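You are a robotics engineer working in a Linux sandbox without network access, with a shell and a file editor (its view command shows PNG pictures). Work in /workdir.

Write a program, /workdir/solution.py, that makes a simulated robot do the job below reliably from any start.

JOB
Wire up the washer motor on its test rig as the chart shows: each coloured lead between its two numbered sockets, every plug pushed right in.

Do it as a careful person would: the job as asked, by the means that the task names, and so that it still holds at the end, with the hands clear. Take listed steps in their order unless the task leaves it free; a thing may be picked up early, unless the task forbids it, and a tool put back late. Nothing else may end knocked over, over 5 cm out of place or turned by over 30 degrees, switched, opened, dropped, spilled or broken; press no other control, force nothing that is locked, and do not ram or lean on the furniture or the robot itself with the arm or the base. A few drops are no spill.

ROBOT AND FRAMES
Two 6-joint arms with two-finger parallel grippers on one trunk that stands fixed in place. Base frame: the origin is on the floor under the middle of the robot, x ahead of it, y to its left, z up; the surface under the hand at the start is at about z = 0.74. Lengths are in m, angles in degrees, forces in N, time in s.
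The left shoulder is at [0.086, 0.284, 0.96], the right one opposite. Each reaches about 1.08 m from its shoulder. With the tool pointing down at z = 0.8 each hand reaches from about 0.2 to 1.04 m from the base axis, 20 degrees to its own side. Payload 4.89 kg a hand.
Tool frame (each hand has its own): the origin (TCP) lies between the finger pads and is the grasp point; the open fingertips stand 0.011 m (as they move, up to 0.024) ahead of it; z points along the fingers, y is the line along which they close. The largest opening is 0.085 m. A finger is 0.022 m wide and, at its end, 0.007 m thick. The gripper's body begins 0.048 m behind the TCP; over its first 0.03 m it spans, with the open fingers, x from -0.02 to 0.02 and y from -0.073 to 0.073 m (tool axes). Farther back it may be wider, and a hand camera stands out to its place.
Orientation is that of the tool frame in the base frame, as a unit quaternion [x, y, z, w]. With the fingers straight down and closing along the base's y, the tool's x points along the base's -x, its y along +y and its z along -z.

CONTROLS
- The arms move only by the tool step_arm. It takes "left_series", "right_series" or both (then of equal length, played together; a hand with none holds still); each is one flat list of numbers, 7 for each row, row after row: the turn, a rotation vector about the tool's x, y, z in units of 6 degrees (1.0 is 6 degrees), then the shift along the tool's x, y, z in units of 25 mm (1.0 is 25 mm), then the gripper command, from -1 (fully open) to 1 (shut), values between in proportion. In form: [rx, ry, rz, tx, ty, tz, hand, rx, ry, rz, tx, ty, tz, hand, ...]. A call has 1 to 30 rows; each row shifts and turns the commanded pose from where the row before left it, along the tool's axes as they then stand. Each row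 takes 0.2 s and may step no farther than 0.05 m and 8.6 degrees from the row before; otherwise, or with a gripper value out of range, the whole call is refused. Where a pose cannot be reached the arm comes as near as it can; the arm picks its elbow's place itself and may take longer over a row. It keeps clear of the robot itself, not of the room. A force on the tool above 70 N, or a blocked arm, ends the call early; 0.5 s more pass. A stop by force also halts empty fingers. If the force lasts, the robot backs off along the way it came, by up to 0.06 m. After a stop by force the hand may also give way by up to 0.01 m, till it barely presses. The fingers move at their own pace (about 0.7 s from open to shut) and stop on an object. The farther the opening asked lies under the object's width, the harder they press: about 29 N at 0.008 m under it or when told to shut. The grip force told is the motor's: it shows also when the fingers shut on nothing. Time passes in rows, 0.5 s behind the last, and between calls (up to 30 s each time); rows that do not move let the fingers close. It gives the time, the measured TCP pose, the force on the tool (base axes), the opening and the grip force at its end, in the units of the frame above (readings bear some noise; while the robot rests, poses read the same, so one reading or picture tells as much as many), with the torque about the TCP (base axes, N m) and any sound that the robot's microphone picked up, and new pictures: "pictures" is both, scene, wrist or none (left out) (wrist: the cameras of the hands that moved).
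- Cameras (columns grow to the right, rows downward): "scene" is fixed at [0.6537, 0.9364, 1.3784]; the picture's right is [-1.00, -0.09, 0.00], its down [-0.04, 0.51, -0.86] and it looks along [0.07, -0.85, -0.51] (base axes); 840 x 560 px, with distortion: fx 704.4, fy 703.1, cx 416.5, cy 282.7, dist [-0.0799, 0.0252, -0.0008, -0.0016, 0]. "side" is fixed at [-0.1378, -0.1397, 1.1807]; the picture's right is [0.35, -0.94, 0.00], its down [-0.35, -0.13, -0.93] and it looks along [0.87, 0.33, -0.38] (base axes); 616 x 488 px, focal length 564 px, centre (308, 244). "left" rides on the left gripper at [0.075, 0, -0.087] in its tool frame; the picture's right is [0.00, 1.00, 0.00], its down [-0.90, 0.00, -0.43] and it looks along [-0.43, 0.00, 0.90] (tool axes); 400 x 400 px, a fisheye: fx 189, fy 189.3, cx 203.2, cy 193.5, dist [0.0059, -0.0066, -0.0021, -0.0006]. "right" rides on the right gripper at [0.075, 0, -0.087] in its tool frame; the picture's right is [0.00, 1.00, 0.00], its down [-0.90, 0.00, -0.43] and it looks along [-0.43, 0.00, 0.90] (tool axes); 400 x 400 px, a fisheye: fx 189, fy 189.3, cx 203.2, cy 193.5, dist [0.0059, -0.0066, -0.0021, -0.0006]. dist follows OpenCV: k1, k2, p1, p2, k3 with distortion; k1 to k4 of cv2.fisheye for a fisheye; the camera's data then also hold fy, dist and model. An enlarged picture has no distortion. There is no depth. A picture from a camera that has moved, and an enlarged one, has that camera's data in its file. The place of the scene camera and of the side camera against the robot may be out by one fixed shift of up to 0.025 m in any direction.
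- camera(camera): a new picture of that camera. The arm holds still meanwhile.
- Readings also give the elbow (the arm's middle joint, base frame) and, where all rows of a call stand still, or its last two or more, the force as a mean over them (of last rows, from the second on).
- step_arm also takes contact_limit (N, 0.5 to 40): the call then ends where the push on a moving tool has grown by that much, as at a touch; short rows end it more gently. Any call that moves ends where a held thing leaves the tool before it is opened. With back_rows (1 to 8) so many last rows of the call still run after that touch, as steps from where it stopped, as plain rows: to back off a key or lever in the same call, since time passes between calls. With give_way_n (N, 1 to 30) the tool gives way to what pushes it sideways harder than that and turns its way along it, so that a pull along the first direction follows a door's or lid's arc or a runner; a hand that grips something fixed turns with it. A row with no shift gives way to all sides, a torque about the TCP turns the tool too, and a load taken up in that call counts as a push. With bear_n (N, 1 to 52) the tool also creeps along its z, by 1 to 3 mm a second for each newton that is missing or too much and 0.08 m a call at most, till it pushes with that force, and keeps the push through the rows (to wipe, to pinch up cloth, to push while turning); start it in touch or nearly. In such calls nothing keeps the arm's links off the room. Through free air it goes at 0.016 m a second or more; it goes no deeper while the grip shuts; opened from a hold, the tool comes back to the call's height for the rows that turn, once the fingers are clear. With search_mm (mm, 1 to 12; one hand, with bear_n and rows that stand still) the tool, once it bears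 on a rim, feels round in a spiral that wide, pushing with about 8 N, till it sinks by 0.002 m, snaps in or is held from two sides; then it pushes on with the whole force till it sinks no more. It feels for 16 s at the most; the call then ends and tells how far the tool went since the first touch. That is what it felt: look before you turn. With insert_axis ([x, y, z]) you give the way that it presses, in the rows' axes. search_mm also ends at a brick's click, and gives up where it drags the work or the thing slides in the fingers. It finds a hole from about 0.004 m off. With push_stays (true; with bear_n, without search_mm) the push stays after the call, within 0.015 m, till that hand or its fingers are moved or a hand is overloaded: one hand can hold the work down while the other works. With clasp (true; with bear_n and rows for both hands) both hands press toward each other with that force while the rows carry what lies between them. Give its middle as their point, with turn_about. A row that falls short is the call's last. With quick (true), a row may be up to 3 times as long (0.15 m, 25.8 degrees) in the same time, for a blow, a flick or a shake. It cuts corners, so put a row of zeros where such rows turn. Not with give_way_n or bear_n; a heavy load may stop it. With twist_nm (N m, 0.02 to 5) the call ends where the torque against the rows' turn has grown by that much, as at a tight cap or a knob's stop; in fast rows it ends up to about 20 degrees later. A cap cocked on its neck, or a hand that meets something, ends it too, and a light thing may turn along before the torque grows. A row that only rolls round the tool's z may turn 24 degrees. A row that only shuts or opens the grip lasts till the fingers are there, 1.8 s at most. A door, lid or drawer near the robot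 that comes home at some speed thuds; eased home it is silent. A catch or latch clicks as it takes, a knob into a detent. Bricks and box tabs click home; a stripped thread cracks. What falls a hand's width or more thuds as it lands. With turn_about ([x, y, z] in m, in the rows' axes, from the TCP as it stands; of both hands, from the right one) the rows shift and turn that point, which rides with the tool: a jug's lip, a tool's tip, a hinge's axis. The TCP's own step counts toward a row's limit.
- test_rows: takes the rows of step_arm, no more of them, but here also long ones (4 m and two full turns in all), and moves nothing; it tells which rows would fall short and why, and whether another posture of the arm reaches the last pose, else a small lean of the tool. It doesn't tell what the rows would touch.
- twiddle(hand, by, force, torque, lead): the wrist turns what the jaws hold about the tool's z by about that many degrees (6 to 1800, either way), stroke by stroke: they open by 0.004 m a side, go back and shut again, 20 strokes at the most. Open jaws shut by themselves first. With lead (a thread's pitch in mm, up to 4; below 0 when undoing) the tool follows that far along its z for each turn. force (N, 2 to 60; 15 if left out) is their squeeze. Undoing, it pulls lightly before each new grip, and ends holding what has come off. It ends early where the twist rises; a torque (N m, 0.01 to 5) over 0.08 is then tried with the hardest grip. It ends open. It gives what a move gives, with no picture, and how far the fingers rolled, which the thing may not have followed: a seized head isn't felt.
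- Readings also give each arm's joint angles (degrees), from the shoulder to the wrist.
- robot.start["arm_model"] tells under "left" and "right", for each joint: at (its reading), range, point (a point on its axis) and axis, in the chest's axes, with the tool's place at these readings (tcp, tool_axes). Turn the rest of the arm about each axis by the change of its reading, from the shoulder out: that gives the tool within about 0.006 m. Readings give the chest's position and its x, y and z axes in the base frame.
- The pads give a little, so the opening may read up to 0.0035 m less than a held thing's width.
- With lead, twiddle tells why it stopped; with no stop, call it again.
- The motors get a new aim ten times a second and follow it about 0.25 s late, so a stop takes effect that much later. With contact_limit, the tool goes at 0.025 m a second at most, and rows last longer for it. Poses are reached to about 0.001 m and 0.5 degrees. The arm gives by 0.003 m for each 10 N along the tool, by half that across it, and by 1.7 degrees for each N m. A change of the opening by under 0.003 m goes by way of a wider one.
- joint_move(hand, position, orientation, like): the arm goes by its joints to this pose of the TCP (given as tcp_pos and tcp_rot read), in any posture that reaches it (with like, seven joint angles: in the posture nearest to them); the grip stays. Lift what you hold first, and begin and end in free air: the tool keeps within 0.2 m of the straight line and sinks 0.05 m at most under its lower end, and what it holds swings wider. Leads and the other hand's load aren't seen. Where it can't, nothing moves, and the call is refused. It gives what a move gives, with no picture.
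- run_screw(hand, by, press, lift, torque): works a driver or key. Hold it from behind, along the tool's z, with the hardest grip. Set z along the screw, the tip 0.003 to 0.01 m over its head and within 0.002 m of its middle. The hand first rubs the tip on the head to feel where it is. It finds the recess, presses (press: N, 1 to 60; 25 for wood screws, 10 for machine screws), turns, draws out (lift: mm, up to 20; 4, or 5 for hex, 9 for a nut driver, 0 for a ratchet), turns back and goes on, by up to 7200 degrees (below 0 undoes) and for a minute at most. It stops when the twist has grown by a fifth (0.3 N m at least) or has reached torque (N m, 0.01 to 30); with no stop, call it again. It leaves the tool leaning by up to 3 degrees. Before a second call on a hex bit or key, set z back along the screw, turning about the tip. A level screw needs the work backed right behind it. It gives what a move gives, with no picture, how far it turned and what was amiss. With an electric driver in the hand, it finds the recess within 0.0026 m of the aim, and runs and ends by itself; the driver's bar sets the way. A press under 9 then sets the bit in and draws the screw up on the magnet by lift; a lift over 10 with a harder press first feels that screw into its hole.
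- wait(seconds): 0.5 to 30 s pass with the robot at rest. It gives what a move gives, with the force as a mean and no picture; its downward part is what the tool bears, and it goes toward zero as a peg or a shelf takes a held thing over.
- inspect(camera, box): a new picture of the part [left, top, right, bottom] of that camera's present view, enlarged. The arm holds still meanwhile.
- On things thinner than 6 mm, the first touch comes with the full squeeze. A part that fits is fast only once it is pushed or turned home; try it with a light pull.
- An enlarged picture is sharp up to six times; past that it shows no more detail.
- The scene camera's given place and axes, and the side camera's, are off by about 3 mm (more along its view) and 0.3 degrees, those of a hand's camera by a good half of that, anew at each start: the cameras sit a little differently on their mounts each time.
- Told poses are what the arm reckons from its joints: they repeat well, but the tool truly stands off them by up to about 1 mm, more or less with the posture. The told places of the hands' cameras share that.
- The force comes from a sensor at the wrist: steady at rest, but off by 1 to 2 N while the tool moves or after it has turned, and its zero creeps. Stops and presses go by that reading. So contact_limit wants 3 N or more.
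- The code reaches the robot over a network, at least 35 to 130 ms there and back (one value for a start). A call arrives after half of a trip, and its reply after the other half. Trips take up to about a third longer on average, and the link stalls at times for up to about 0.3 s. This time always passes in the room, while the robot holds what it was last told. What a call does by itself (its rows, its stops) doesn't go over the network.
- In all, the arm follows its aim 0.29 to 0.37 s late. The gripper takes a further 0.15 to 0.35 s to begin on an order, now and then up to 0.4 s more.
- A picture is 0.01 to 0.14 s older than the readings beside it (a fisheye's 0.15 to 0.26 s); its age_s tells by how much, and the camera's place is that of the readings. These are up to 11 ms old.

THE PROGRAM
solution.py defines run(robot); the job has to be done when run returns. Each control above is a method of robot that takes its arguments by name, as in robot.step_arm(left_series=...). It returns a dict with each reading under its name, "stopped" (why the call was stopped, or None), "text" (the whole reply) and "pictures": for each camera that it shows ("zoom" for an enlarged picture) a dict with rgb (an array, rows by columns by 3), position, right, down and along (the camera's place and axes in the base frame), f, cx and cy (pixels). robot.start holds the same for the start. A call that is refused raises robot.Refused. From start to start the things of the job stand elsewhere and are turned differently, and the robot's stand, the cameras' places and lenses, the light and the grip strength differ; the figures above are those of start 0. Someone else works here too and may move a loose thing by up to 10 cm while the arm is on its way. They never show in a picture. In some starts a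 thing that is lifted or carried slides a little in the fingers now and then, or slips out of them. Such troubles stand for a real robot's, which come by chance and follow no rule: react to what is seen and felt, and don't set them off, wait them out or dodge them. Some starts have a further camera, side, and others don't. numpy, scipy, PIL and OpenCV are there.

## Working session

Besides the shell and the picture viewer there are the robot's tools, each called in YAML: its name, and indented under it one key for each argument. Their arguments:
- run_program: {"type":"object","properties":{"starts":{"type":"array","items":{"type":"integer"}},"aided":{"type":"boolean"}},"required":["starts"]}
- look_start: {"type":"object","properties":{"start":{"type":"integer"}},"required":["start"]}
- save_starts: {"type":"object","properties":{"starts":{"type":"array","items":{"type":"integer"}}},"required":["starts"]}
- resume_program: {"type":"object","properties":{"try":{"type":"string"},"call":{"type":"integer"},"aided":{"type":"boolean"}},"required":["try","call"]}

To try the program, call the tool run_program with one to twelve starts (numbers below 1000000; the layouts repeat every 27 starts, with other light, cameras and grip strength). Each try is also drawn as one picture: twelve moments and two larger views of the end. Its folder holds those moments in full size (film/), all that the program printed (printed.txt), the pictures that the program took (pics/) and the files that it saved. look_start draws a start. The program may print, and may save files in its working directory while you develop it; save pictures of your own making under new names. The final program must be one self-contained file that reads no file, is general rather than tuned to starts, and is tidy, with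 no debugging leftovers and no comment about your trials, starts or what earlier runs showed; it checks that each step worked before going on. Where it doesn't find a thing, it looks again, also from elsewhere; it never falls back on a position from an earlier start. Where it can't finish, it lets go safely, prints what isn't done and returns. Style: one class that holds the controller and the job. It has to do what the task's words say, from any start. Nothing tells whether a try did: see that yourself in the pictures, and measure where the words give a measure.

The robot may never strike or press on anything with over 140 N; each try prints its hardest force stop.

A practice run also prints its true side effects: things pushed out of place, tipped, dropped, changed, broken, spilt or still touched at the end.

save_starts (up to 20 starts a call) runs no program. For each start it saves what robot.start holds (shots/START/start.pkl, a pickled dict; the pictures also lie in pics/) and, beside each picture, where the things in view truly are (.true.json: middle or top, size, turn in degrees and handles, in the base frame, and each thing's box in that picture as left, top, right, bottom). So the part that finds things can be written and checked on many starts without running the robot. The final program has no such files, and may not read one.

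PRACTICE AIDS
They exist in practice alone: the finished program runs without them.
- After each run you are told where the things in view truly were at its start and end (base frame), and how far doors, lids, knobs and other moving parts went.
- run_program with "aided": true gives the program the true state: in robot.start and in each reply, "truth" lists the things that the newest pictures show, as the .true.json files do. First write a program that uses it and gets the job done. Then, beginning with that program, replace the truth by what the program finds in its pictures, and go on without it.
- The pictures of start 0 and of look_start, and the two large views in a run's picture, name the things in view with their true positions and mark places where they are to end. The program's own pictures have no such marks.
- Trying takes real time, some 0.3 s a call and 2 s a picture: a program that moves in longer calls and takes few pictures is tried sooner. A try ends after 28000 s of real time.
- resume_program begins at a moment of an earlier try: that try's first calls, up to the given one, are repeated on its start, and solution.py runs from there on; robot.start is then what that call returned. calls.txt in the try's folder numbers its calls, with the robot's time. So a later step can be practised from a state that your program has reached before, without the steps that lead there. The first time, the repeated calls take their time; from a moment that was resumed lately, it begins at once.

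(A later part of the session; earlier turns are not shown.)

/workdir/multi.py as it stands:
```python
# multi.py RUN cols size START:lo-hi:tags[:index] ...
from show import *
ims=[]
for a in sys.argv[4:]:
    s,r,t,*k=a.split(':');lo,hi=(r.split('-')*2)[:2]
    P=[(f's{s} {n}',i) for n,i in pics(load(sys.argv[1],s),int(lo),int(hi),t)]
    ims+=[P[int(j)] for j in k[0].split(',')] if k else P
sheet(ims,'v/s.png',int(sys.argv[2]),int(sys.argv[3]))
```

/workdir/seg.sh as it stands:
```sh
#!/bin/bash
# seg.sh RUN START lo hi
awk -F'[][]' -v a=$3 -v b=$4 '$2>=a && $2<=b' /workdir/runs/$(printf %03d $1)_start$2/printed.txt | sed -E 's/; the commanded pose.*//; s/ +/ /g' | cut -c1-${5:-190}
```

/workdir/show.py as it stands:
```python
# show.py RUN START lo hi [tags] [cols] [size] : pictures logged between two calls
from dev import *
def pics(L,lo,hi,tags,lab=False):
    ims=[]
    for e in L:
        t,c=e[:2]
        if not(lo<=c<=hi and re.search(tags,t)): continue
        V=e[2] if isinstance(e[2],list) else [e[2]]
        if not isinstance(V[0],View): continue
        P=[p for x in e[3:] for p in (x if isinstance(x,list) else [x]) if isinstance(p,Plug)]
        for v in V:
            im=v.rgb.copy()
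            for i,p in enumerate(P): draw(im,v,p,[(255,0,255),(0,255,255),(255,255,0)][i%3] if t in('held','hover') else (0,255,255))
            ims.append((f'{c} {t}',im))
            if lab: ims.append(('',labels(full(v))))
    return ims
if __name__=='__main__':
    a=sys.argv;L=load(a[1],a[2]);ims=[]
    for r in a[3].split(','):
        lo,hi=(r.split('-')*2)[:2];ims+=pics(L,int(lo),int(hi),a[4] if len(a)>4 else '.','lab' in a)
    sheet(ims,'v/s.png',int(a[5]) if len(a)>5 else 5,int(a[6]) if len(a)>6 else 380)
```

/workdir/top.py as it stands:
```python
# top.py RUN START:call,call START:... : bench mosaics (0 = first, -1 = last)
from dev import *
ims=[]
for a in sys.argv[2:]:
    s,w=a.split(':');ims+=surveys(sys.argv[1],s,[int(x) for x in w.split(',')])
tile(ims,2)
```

View /workdir/v/f.png

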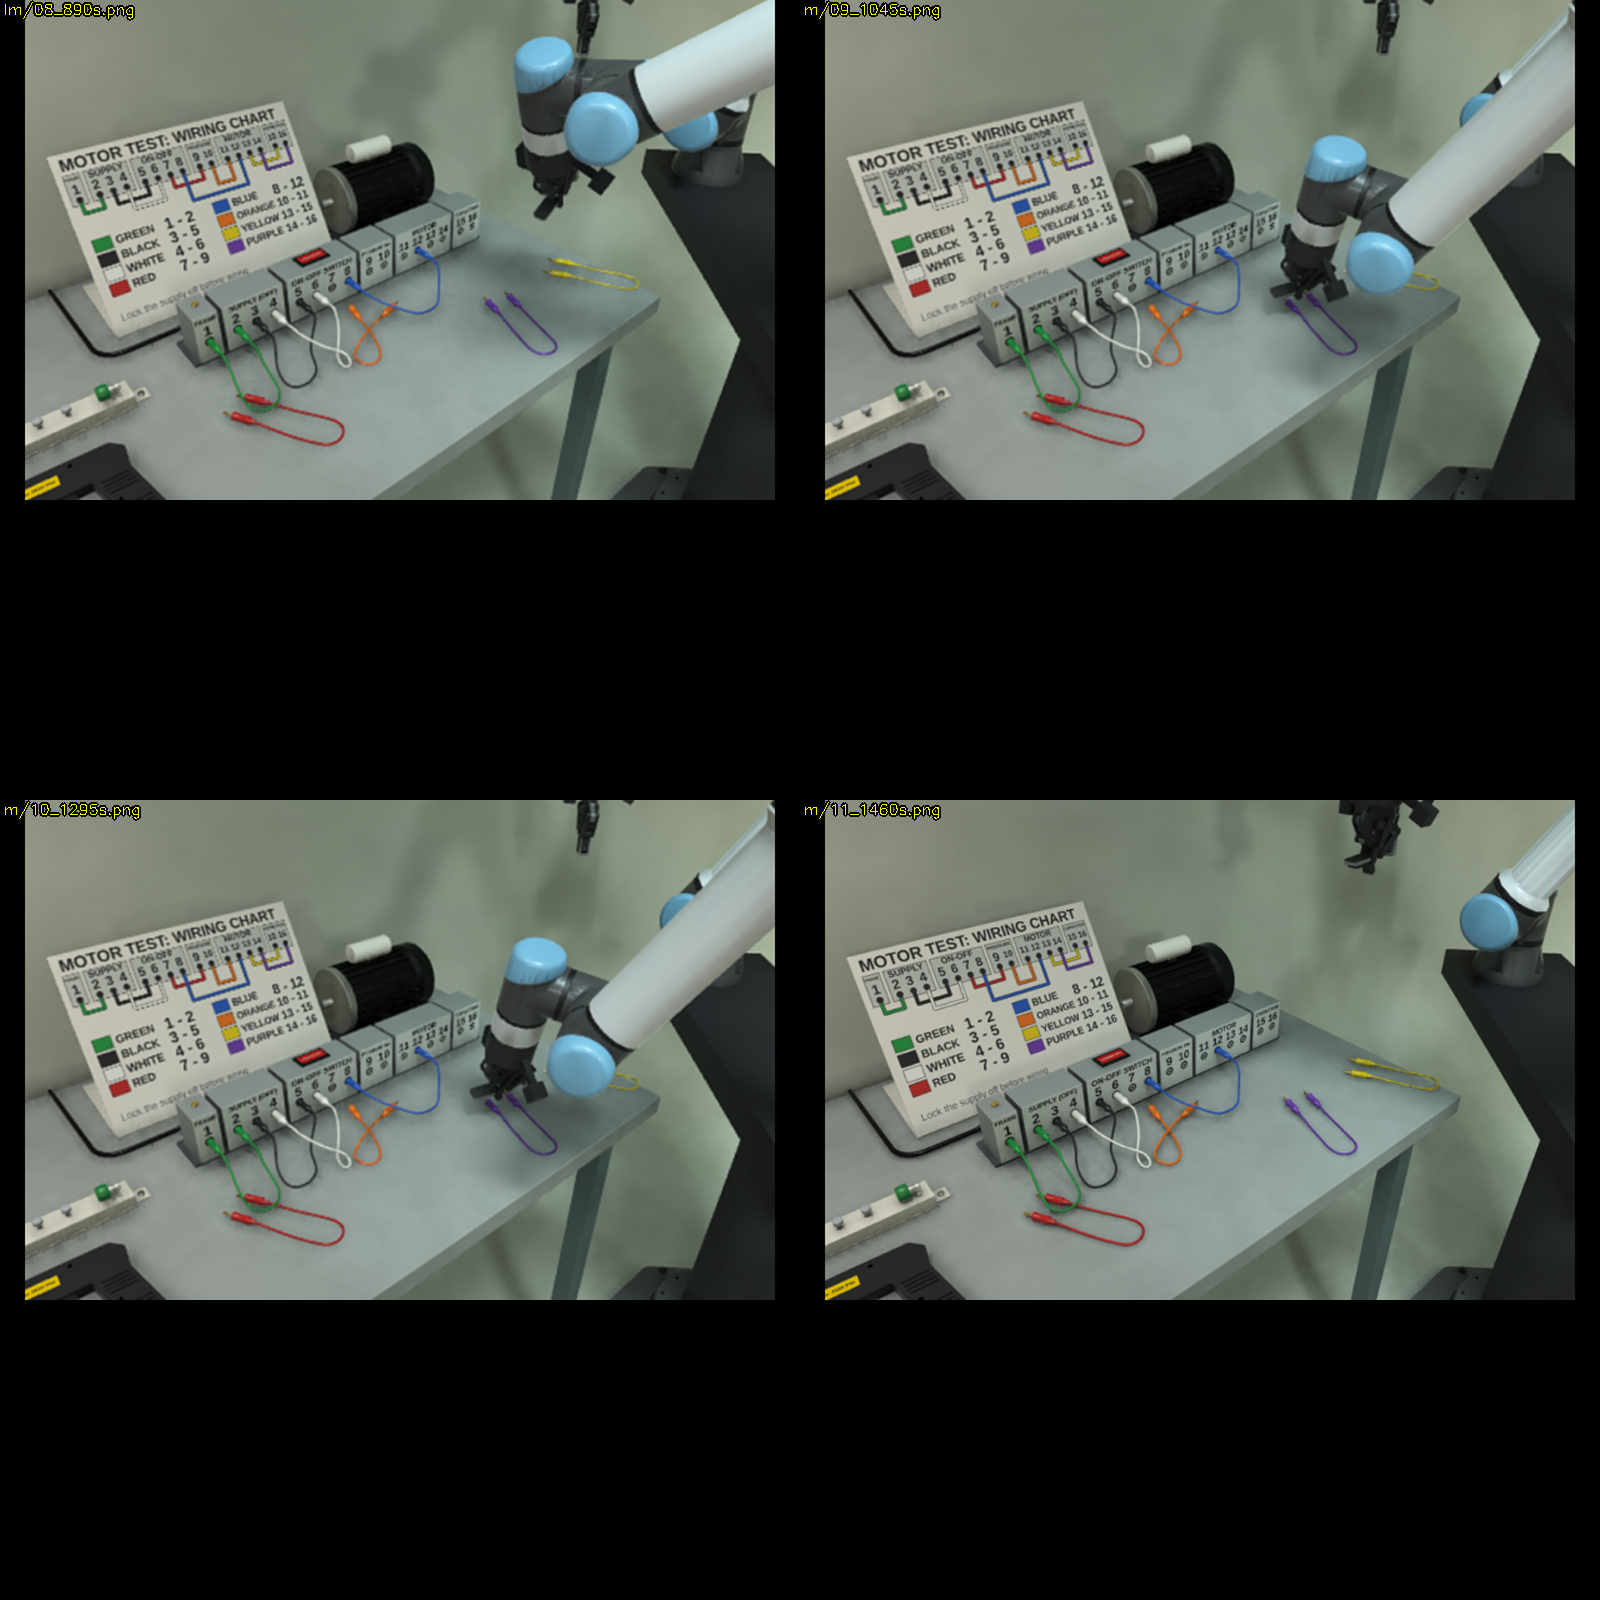

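View /workdir/v/s.png

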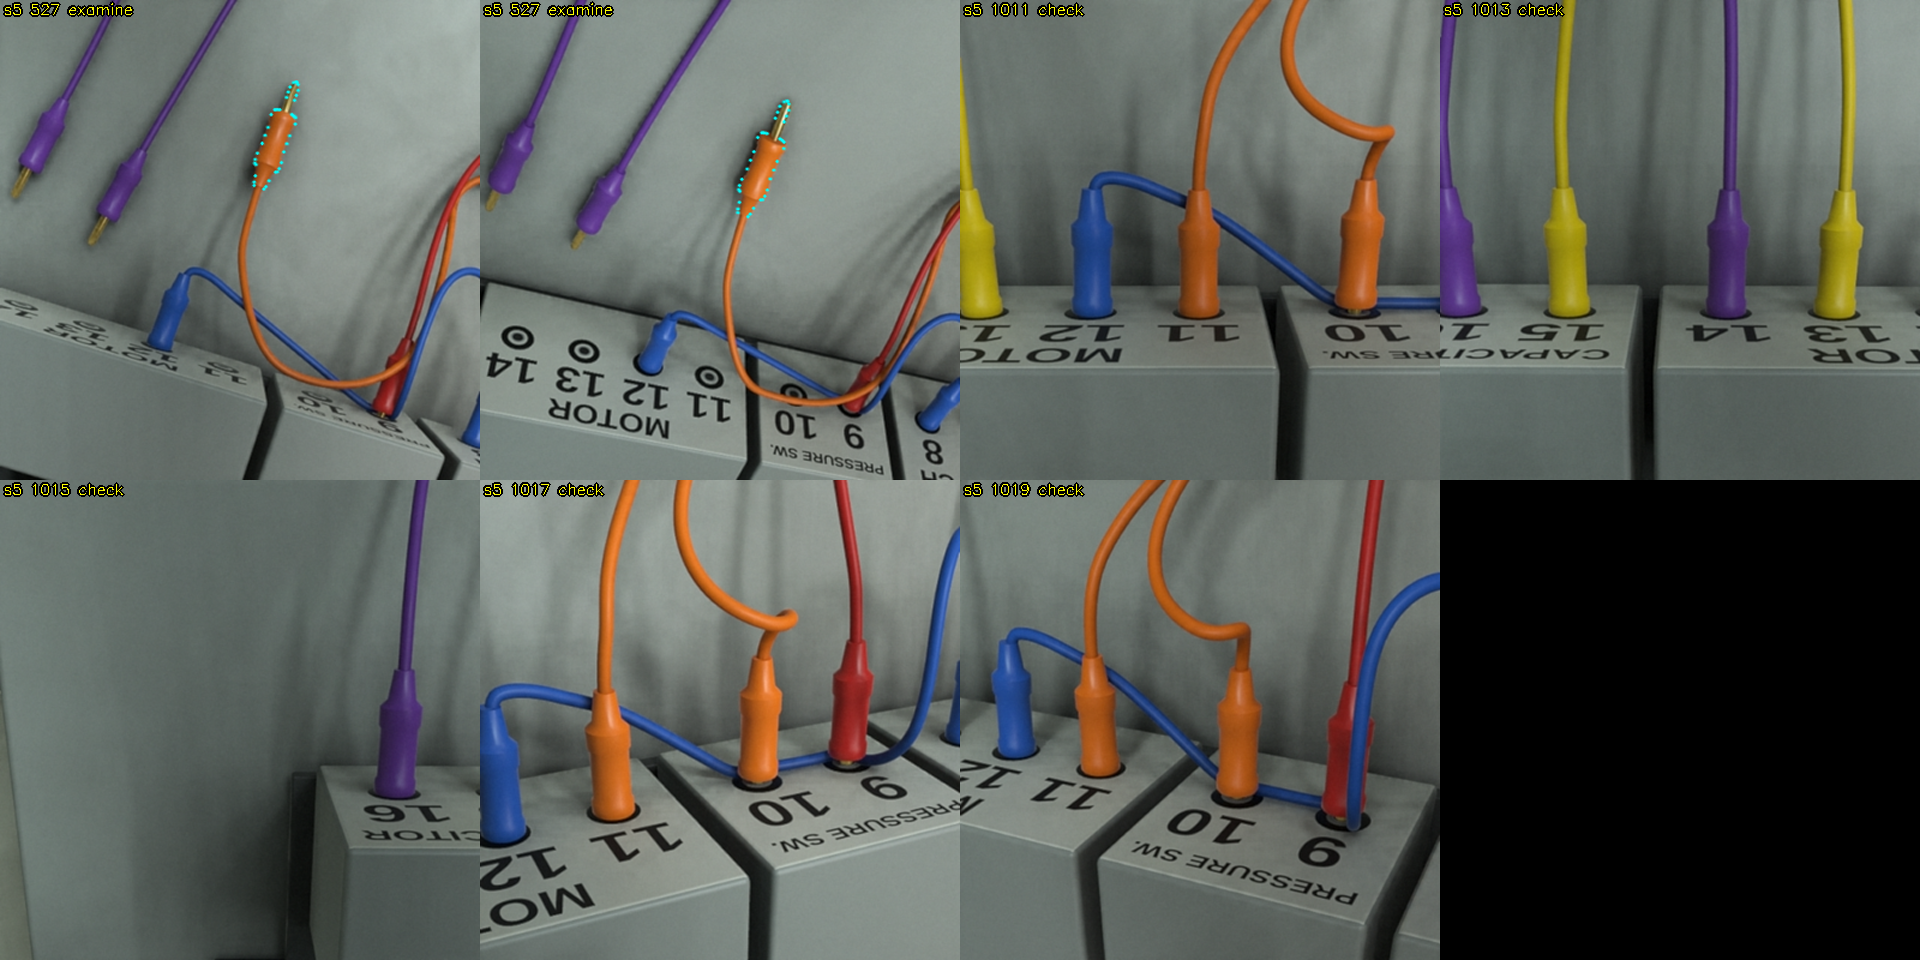

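```bash
cd /workdir
for d in runs/01[1236]_*; do awk -v d=${d#runs/} '/TUG/{c=$0; sub(/.*cost /,"",c); sub(/ open.*tilt/," tilt",c); sub(/ (THREADS )?TUG.*/,"",c); t=1; printf "%s %s cost %s", d,$1,c} t&&/ down /{s=$0; sub(/.*down/,"",s); printf " | down %s", s} t&&/ shut |SETBACK/{s=$0; sub(/^[^ ]* /,"",s); print " |" s; t=0}' $d/printed.txt; done | sed -E 's/ +/ /g'; python3 - <<'E'
import re,glob,numpy as np
R=[]
for f in glob.glob('/workdir/runs/01[236]_*/printed.txt'):
    t=open(f).read()
    for m in re.finditer(r'\[(\d+)\] +plug .* cost (\S+) open 1[568] .*\n.*hover.*\n(?:.*text.*\n)?.*down \[([^]]*)\] \[([^]]*)\]\n(?:.*text.*\n)?.*shut (\S+) (\S+) \[([^]]*)\]',t):
        v=[float(x) for x in ' '.join(m.groups()[1:]).split()];R.append(v)
        if v[3]>1.1 or v[6]>4 or abs(v[-1])>5 or v[0]>1.2: print(f[14:25],m.group(1),v)
R=np.array(R);print(len(R));np.set_printoptions(suppress=True,linewidth=150);print(np.percentile(R,[0,5,50,95,99,100],axis=0).round(3))
E
./seg.sh 16 5 202 232 200
```

```text
011_start4 [42] cost 0.72 tilt 0 | down [ 0.3 -0.5 -0.2] [-0.7 0.6 1.5] | shut 0.0024 [-0. 0.7 0.3]
011_start5 [224] cost 0.79 tilt 0 | down [ 0.2 -0.5 2.2] [-2.8 1.7 3.7] | shut 0.0028 [-2.5 2.8 3. ]
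011_start5 [247] cost 1.18 tilt 0 | down [-0.3 -0.1 0.6] [0.4 0.2 1.4] | shut 0.0028 [ 2.1 -0.1 1.3]
011_start5 [270] cost 1.74 tilt 0 | down [ 0.1 0.2 -0. ] [ 0.4 1.1 -1.1] | shut 0.0024 [ 0.6 1.3 -0.9]
012_start1 [283] cost 0.77 tilt 0 | down [0.6 1. 0.3] [-1.2 -1.6 1.7] | shut 0.0024 36.3 [-1.1 -1.3 0.6]
012_start15 [189] cost 0.73 tilt 0 | down [-0.1 -0. 0.2] [0.6 0.1 1.9] | shut 0.0024 28.3 [1.1 0.1 1.3]
013_start23 [367] cost 0.73 tilt 0 | down [-0.6 -0.5 -0. ] [ 0.1 -0.3 1.5] | shut 0.0023 36.7 [-0.1 -0. 1. ]
013_start23 [510] cost 0.87 tilt 0 | down [-0.5 0.2 -0.1] [-0.6 -0.1 0.9] | shut 0.0029 36.9 [-0.4 -0.4 1. ]
013_start24 [223] cost 0.72 tilt 0 | down [0.5 0.5 0.1] [-0.7 -2. -0.3] | shut 0.0019 42.1 [ 0.7 -1.1 0.4]
013_start24 [366] cost 0.84 tilt 0 | down [-0. 0.2 -0. ] [-0.5 -0.8 0.2] | shut 0.0029 41.8 [-0.2 -0.8 -0.7]
013_start26 [222] cost 0.73 tilt 0 | down [-0.8 -0.3 0.1] [ 0.4 -0.2 1.1] | shut 0.0023 33.6 [0.4 0.4 0.1]
013_start26 [427] cost 0.78 tilt 0 | down [ 0.1 0. -0.1] [-0.5 -1.1 1.1] | shut 0.0029 33.2 [-0.1 -0.9 0.2]
013_start27 [286] cost 2.04 tilt 20 | down [-0.4 -0.3 -0.5] [-1.8 -0.4 -1.2] | shut 0.0029 29.0 [-1.7 -1. -1.5]
013_start27 [369] cost 1.40 tilt 0 | down [ 0. 0.2 -0.5] [-1.6 -1.9 -0.3] | shut 0.002 28.6 [-1.6 -1.7 -0.2]
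013_start27 [392] cost 1.57 tilt 0 | down [0.3 0.4 0. ] [-0.8 -0.9 0.6] | shut 0.0023 29.2 [-1.1 -0.9 0.7]
013_start30 [234] cost 0.72 tilt 0 | down [ 0. -0. -0.1] [-0.8 0.8 0.5] | shut 0.0029 27.9 [-0.8 0.8 0.6]
013_start31 [316] cost 0.81 tilt 0 | down [ 0.2 0.3 -0.1] [0.5 1.3 0.8] | shut 0.0032 23.9 [0.7 1.1 0.3]
016_start0 [387] cost 1.38 tilt 0 | down [ 0.7 -0. 2.4] [1.7 0.1 5. ] | shut 0.0 0.1 [2.5 0.6 1.4]
016_start10 [398] cost 1.54 tilt 0 | down [1. 0.6 1. ] [-0.4 0.4 -0.7] | shut 0.0024 28.8 [-0.4 0.6 -0.4]
016_start10 [635] cost 1.12 tilt 0 | down [ 0.5 -0.5 -0. ] [ 0.5 -2.3 1.5] | shut 0.0024 28.4 [ 0.8 -2.3 -0.1]
016_start3 [68] cost 1.19 tilt 0 | down [-0.5 0.2 -0.2] [-1.6 -1.9 0.3] | shut 0.0028 31.7 [-1.3 -1.7 0.2]
016_start3 [237] cost 1.58 tilt 0 | down [0.4 0.7 0.2] [-1.1 0.2 -0.2] | shut 0.0025 31.8 [-0.8 0.1 0.3]
016_start3 [579] cost 1.52 tilt 0 | down [ 0.2 -0.2 0.3] [-2.1 -2.4 0.2] | shut 0.002 32.2 [-2.4 -2.5 0.1]
016_start8 [157] cost 1.25 tilt 0 | down [ 0.2 0.3 -0.2] [ 0.5 -2.3 -2.6] | shut 0.003 23.6 [ 1.2 -2.3 -2.5]
016_start8 [180] cost 1.56 tilt 0 | down [ 0.2 -0.2 -0.1] [ 0.6 0.1 -0.9] | shut 0.003 24.3 [ 0.4 0.1 -1. ]
016_start8 [203] cost 2.42 tilt 0 | down [-0. 1.5 5.3] [ 1. 0. -0.8] | SETBACK something is in the fingers' way
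016_start8 [222] cost 2.90 tilt 0 | down [-0.3 0.4 2.5] [-1. 0.3 6.1] | shut 0.003 23.4 [-0.8 3. 5.1]
016_start8/ 77 [0.0, 0.5, -0.2, -0.7, -0.7, 3.0, 4.1, 0.0115, 23.4, -0.7, 3.5, 4.5]
016_start8/ 338 [0.0, -0.0, -0.5, 0.3, 1.1, -3.5, -5.8, 0.0115, 23.5, 0.7, -3.5, -5.6]
016_start8/ 401 [1.25, 0.6, 0.4, 0.2, -0.1, -0.7, 0.8, 0.0115, 23.9, 0.2, -0.5, 0.7]
016_start8/ 540 [0.0, 0.6, -0.0, -0.0, 0.1, 4.2, 4.9, 0.0115, 23.5, 0.3, 4.2, 5.4]
016_start8/ 624 [0.0, -0.3, 0.3, 0.4, 0.8, 3.7, 4.4, 0.0115, 23.5, 0.7, 4.0, 4.5]
016_start8/ 685 [0.0, -0.5, -0.7, 0.2, -0.4, 3.5, 5.1, 0.0115, 23.6, -0.6, 3.7, 5.5]
013_start31 73 [0.0, -0.4, -0.1, 0.8, 0.1, -3.4, -6.1, 0.0115, 23.9, -0.0, -3.4, -6.1]
013_start31 134 [0.0, -0.1, 0.2, 0.4, -1.1, 1.9, 5.3, 0.0115, 23.9, -0.8, 2.6, 5.7]
013_start31 195 [0.0, -0.5, -0.8, 0.2, -0.8, -3.0, -6.3, 0.0115, 23.6, -1.2, -3.5, -6.9]
013_start31 253 [0.0, 0.0, -0.3, -0.7, -1.1, 2.3, 5.6, 0.0115, 23.6, -1.3, 2.7, 6.0]
013_start31 286 [0.0, -0.3, -0.2, 0.1, -0.6, -4.7, -9.9, 0.0115, 23.9, -0.7, -4.8, -9.8]
013_start31 371 [0.0, -0.4, 0.2, 0.2, -0.4, -3.1, -6.0, 0.0115, 24.3, -0.6, -3.0, -6.6]
013_start31 493 [0.22, -0.1, -0.0, -0.0, -2.6, 2.3, 4.9, 0.0115, 23.5, -2.3, 2.5, 5.0]
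013_start31 554 [0.0, 0.1, 0.2, 1.1, 0.1, -3.4, -7.0, 0.0115, 23.6, -0.0, -3.4, -6.5]
013_start21 194 [0.0, -0.9, 0.4, 1.2, -0.2, -0.4, -1.6, 0.0115, 29.8, -0.1, -0.3, -1.3]
016_start10 489 [0.58, 0.4, -0.3, 1.9, 0.7, -4.4, 4.9, 0.0116, 28.7, 1.3, -1.8, 2.8]
013_start18 253 [0.0, 0.0, 0.2, 0.5, -3.5, 0.5, 5.8, 0.0116, 38.8, -3.7, 0.4, 6.0]
013_start18 314 [0.0, -0.1, 0.4, -0.6, -2.6, 0.5, 6.1, 0.0116, 39.1, -2.5, 0.5, 6.3]
016_start5/ 210 [1.75, 0.0, -0.3, 0.8, -0.2, 2.9, 2.8, 0.0125, 35.3, -0.5, 3.3, 2.7]
016_start5/ 471 [6.84, 0.0, 0.2, 0.2, -0.9, -1.5, -0.2, 0.0116, 34.8, -0.8, -1.7, 0.3]
016_start5/ 527 [3.07, 0.5, -0.2, -0.1, -3.8, 4.3, -0.1, 0.0116, 34.4, -3.8, 4.2, -0.1]
012_start12 316 [0.0, 0.4, 0.1, -0.4, -1.5, -4.7, 5.0, 0.0116, 25.4, -1.6, -5.4, 5.3]
012_start12 376 [0.0, -0.2, -0.4, -0.0, -1.1, -3.9, 4.8, 0.0116, 25.6, -1.1, -3.7, 5.0]
016_start7/ 344 [0.0, 0.2, 0.2, -0.6, -0.7, -0.4, 4.3, 0.0115, 39.5, -0.8, -0.4, 4.4]
016_start7/ 429 [1.61, 0.1, -0.0, -0.3, -0.2, -1.1, -0.3, 0.0126, 39.7, 0.1, -1.6, 0.2]
016_start7/ 530 [0.38, 0.4, 0.1, -0.2, -0.5, 0.1, 4.2, 0.0115, 39.7, -0.4, 0.2, 4.2]
016_start17 275 [0.06, 0.6, 0.8, 1.7, 1.9, 2.6, 7.3, 0.0116, 31.3, 1.5, 3.2, 5.7]
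521
[[ 0.    -1.    -0.9   -1.    -3.8   -5.9   -9.9    0.     0.    -3.8   -6.    -9.8  ]
 [ 0.    -0.6   -0.5   -0.6   -2.3   -3.4   -2.7    0.011 21.1   -2.2   -3.4   -2.7  ]
 [ 0.     0.     0.     0.    -0.4    0.    -0.1    0.012 31.2   -0.4    0.1    0.   ]
 [ 0.27   0.6    0.6    0.6    1.6    3.5    2.5    0.012 42.     1.6    3.5    2.8  ]
 [ 0.888  0.78   0.8    1.1    2.92   6.66   5.08   0.012 43.08   2.8    6.92   5.48 ]
 [ 6.84   1.1    1.     1.9    4.9    8.8    7.3    0.013 43.4    5.2    8.8    6.3  ]]
[202] STEP green 1 [-99.2 53.7 5.5] score 0.97 loose 13+3 t 410.0
[210] plug [-99.8 54.8 6.7] head 68 pitch 0 score 1.00 cost 1.75 open 16 in hand [-19. -0. 32.5] tilt 25 
[212] hover [-0.5 0.3 -0.1] 1.00
[213] down [ 0. -0.3 0.8] [-0.2 2.9 2.8]
[214] shut 0.0125 35.3 [-0.5 3.3 2.7]
[216] held [-0.2 1.2 0.5] [-0.1 2.3 2.2] 0.81 w 0.0116
[218] text: stopped in row 5 (left hand): the held thing left the tool
[218] enter 1 [-11.5 0.1 0.2] [ 2. -3.4 -0.2]
[220] text: the left tool went since the first touch: [-0.001, -0.0012, -0.0064]
[221] push [ 6.6 -1.9 -4.7] [ 2.2 -3.2 -0.2] False
[222] push [ 8.3 -1.1 -4.5] [ 1.7 -3.8 0.4] False
[223] push [ 9.2 -2.2 -4.5] [ 1.6 -3. 0.4] False
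[224] push [11.2 -1.2 -4.2] [ 1. -3.4 0.2] False
[225] push [11.3 -1.1 -4.3] [-1.6 -3. 0.2] False
[226] text: stopped in row 3 (left hand): the force on the tool passed its limit at 76 N (the readings are from after the stop)
[227] gap 1 -2.0 0.00
[228] SETBACK the fingers do not hold the plug by its barrel
[232] gap 1 14.4 0.32
```

```bash
cd /workdir && grep -n -B6 -A3 "enter 9 " runs/016_start5/printed.txt | sed -E 's/ +/ /g' | cut -c1-160; python3 multi.py 16 4 450 5:210-210:examine:0 5:214-228:held 5:214-228:enter 5:380-440:held; cp v/s.png v/f.png; python3 top.py 16 5:97,202,335,362,400,432
```

```text
149-[463] STEP red 1 [-105.2 -362.3 5.5] score 0.88 loose 7+9 t 939.1
150-[471] plug [-104. -361.5 4.1] head -47 pitch -3 score 0.78 cost 6.84 open 18 in hand [-19.7 0. 29.9] tilt 17 
151-[473] hover [-0.2 0.5 0.3] 0.79
152-[474] down [0. 0.2 0.2] [-0.9 -1.5 -0.2]
153-[475] shut 0.0116 34.8 [-0.8 -1.7 0.3]
154-[477] held [ 0.5 -0.2 1.8] [-0.3 0.2 6. ] 0.80 w 0.0116
155:[479] enter 9 [-12.2 -0.2 -0.2] [-2.6 2.3 -0.2]
156-[480] push [-0.8 0. -0.7] [-19.2 3. 3.1] False
157-[482] gap 9 1.2 0.70
158-[492] order 0.00
```

```bash
cd /workdir && python3 top.py 16 5:431,463; cp v/s.png v/f.png; python3 multi.py 16 4 450 5:471-471:examine:0,1,2 5:477-477:held 5:210-210:examine:0 5:212-212:hover 5:216-216:held 5:214-228:enter; python3 - <<'E'
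import cv2,numpy as np
a,b=cv2.imread('/workdir/v/f.png'),cv2.imread('/workdir/v/s.png')
cv2.imwrite('/workdir/v/s.png',np.vstack([cv2.resize(a,(b.shape[1],a.shape[0])),b]))
E
```

```text
(no output)
```

View /workdir/v/s.png

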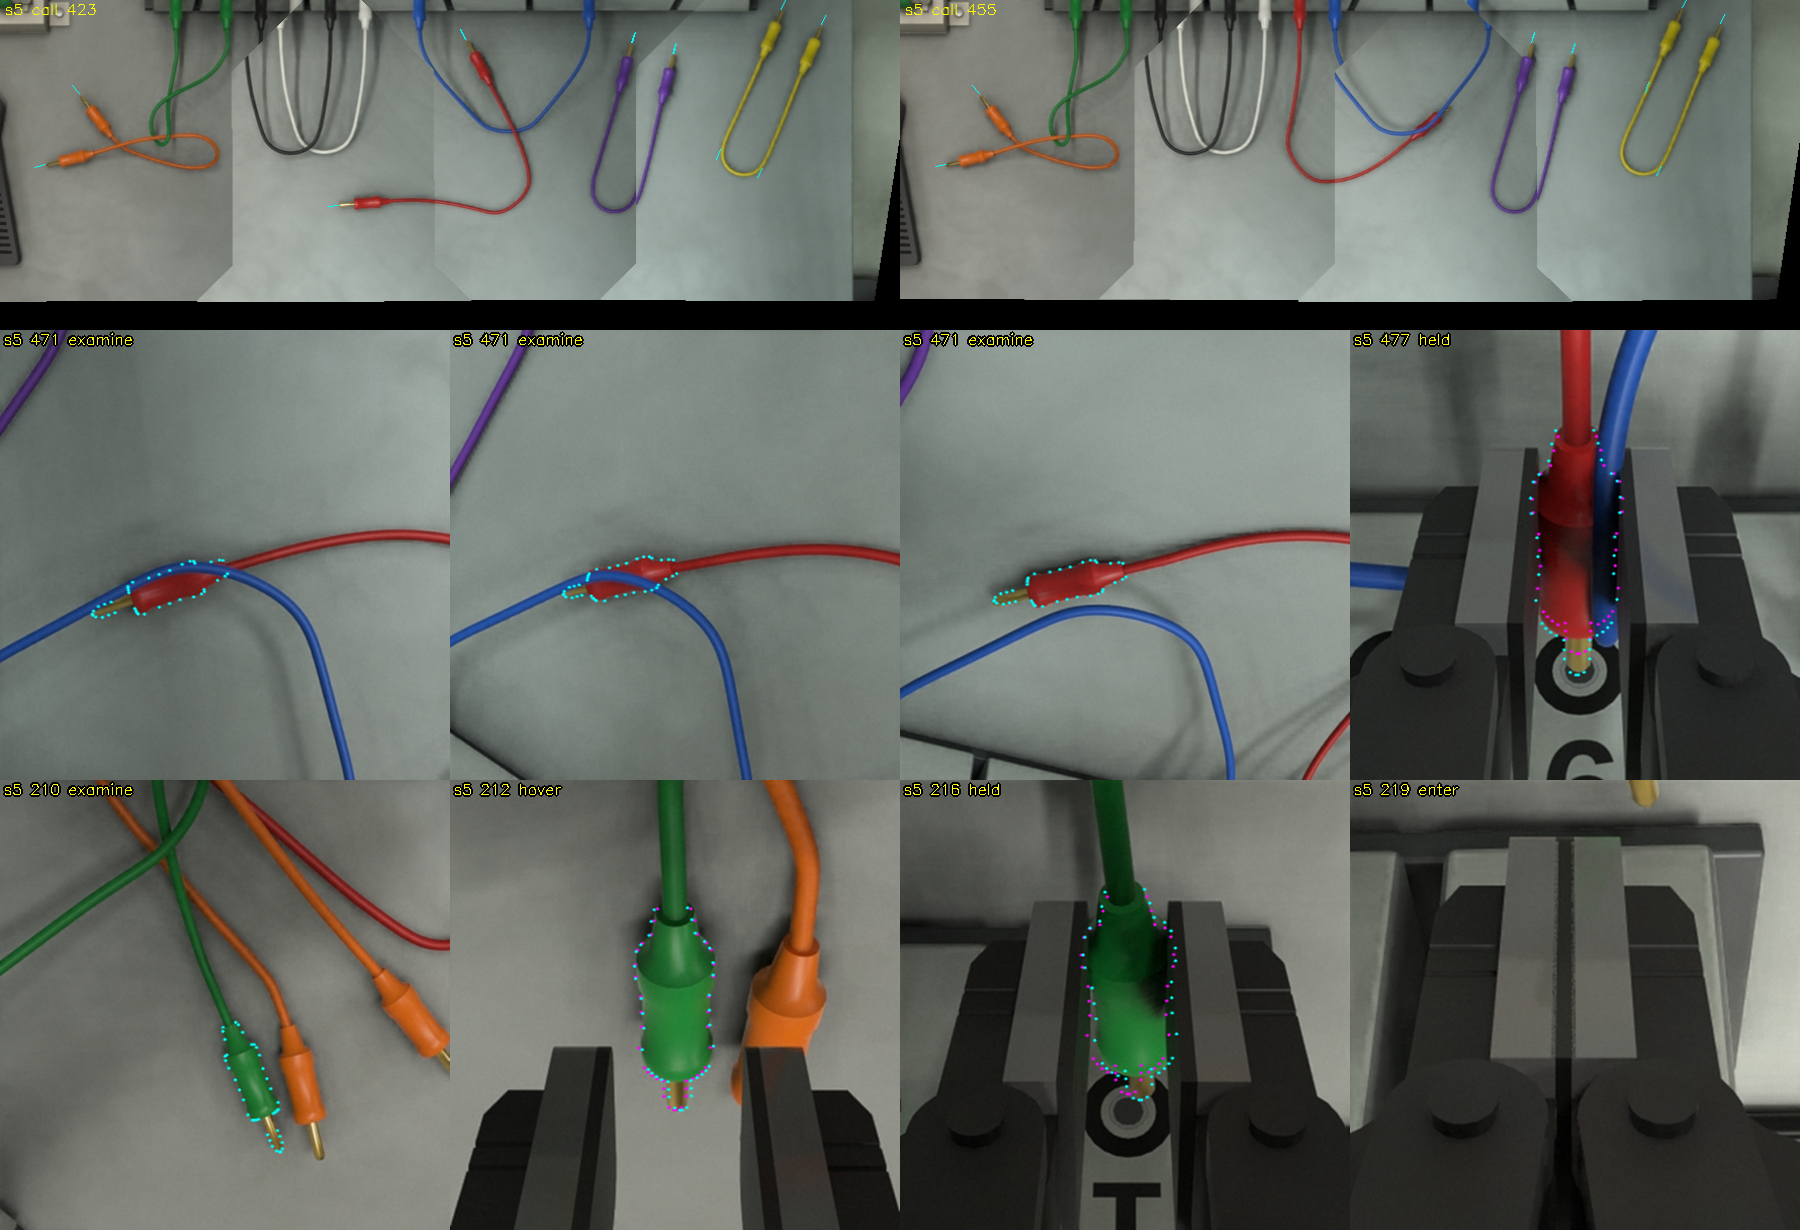

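```bash
cd /workdir
grep -h -A3 " push .*False" runs/01[1236]_*/printed.txt | grep -c " gap "; for f in runs/01[1236]_*/printed.txt; do awk -v f=$f '/ push /{p=$0;next} p&&p~/False/{print f, p} {p=""}' $f; done | cut -c1-110 | grep -v 016_start5; python3 multi.py 16 4 450 8:157-157:examine:0 8:180-180:examine:0 8:203-203:examine:0 8:222-222:examine:0 3:68-68:examine:0 3:237-237:examine:0 3:579-579:examine:0 3:602-602:examine:0; cp v/s.png v/f.png;  python3 multi.py 13 4 450 27:286-286:examine:0 27:369-369:examine:0 27:392-392:examine:0 27:400-470:examine:0;python3 - <<'E'
import cv2,numpy as np
cv2.imwrite('/workdir/v/s.png',np.vstack([cv2.imread('/workdir/v/f.png'),cv2.imread('/workdir/v/s.png')]))
E
```

```text
25
runs/011_start0/printed.txt [173]   push [-1.2  0.2 -0.6] [-18.   -1.8   0.4] False
```

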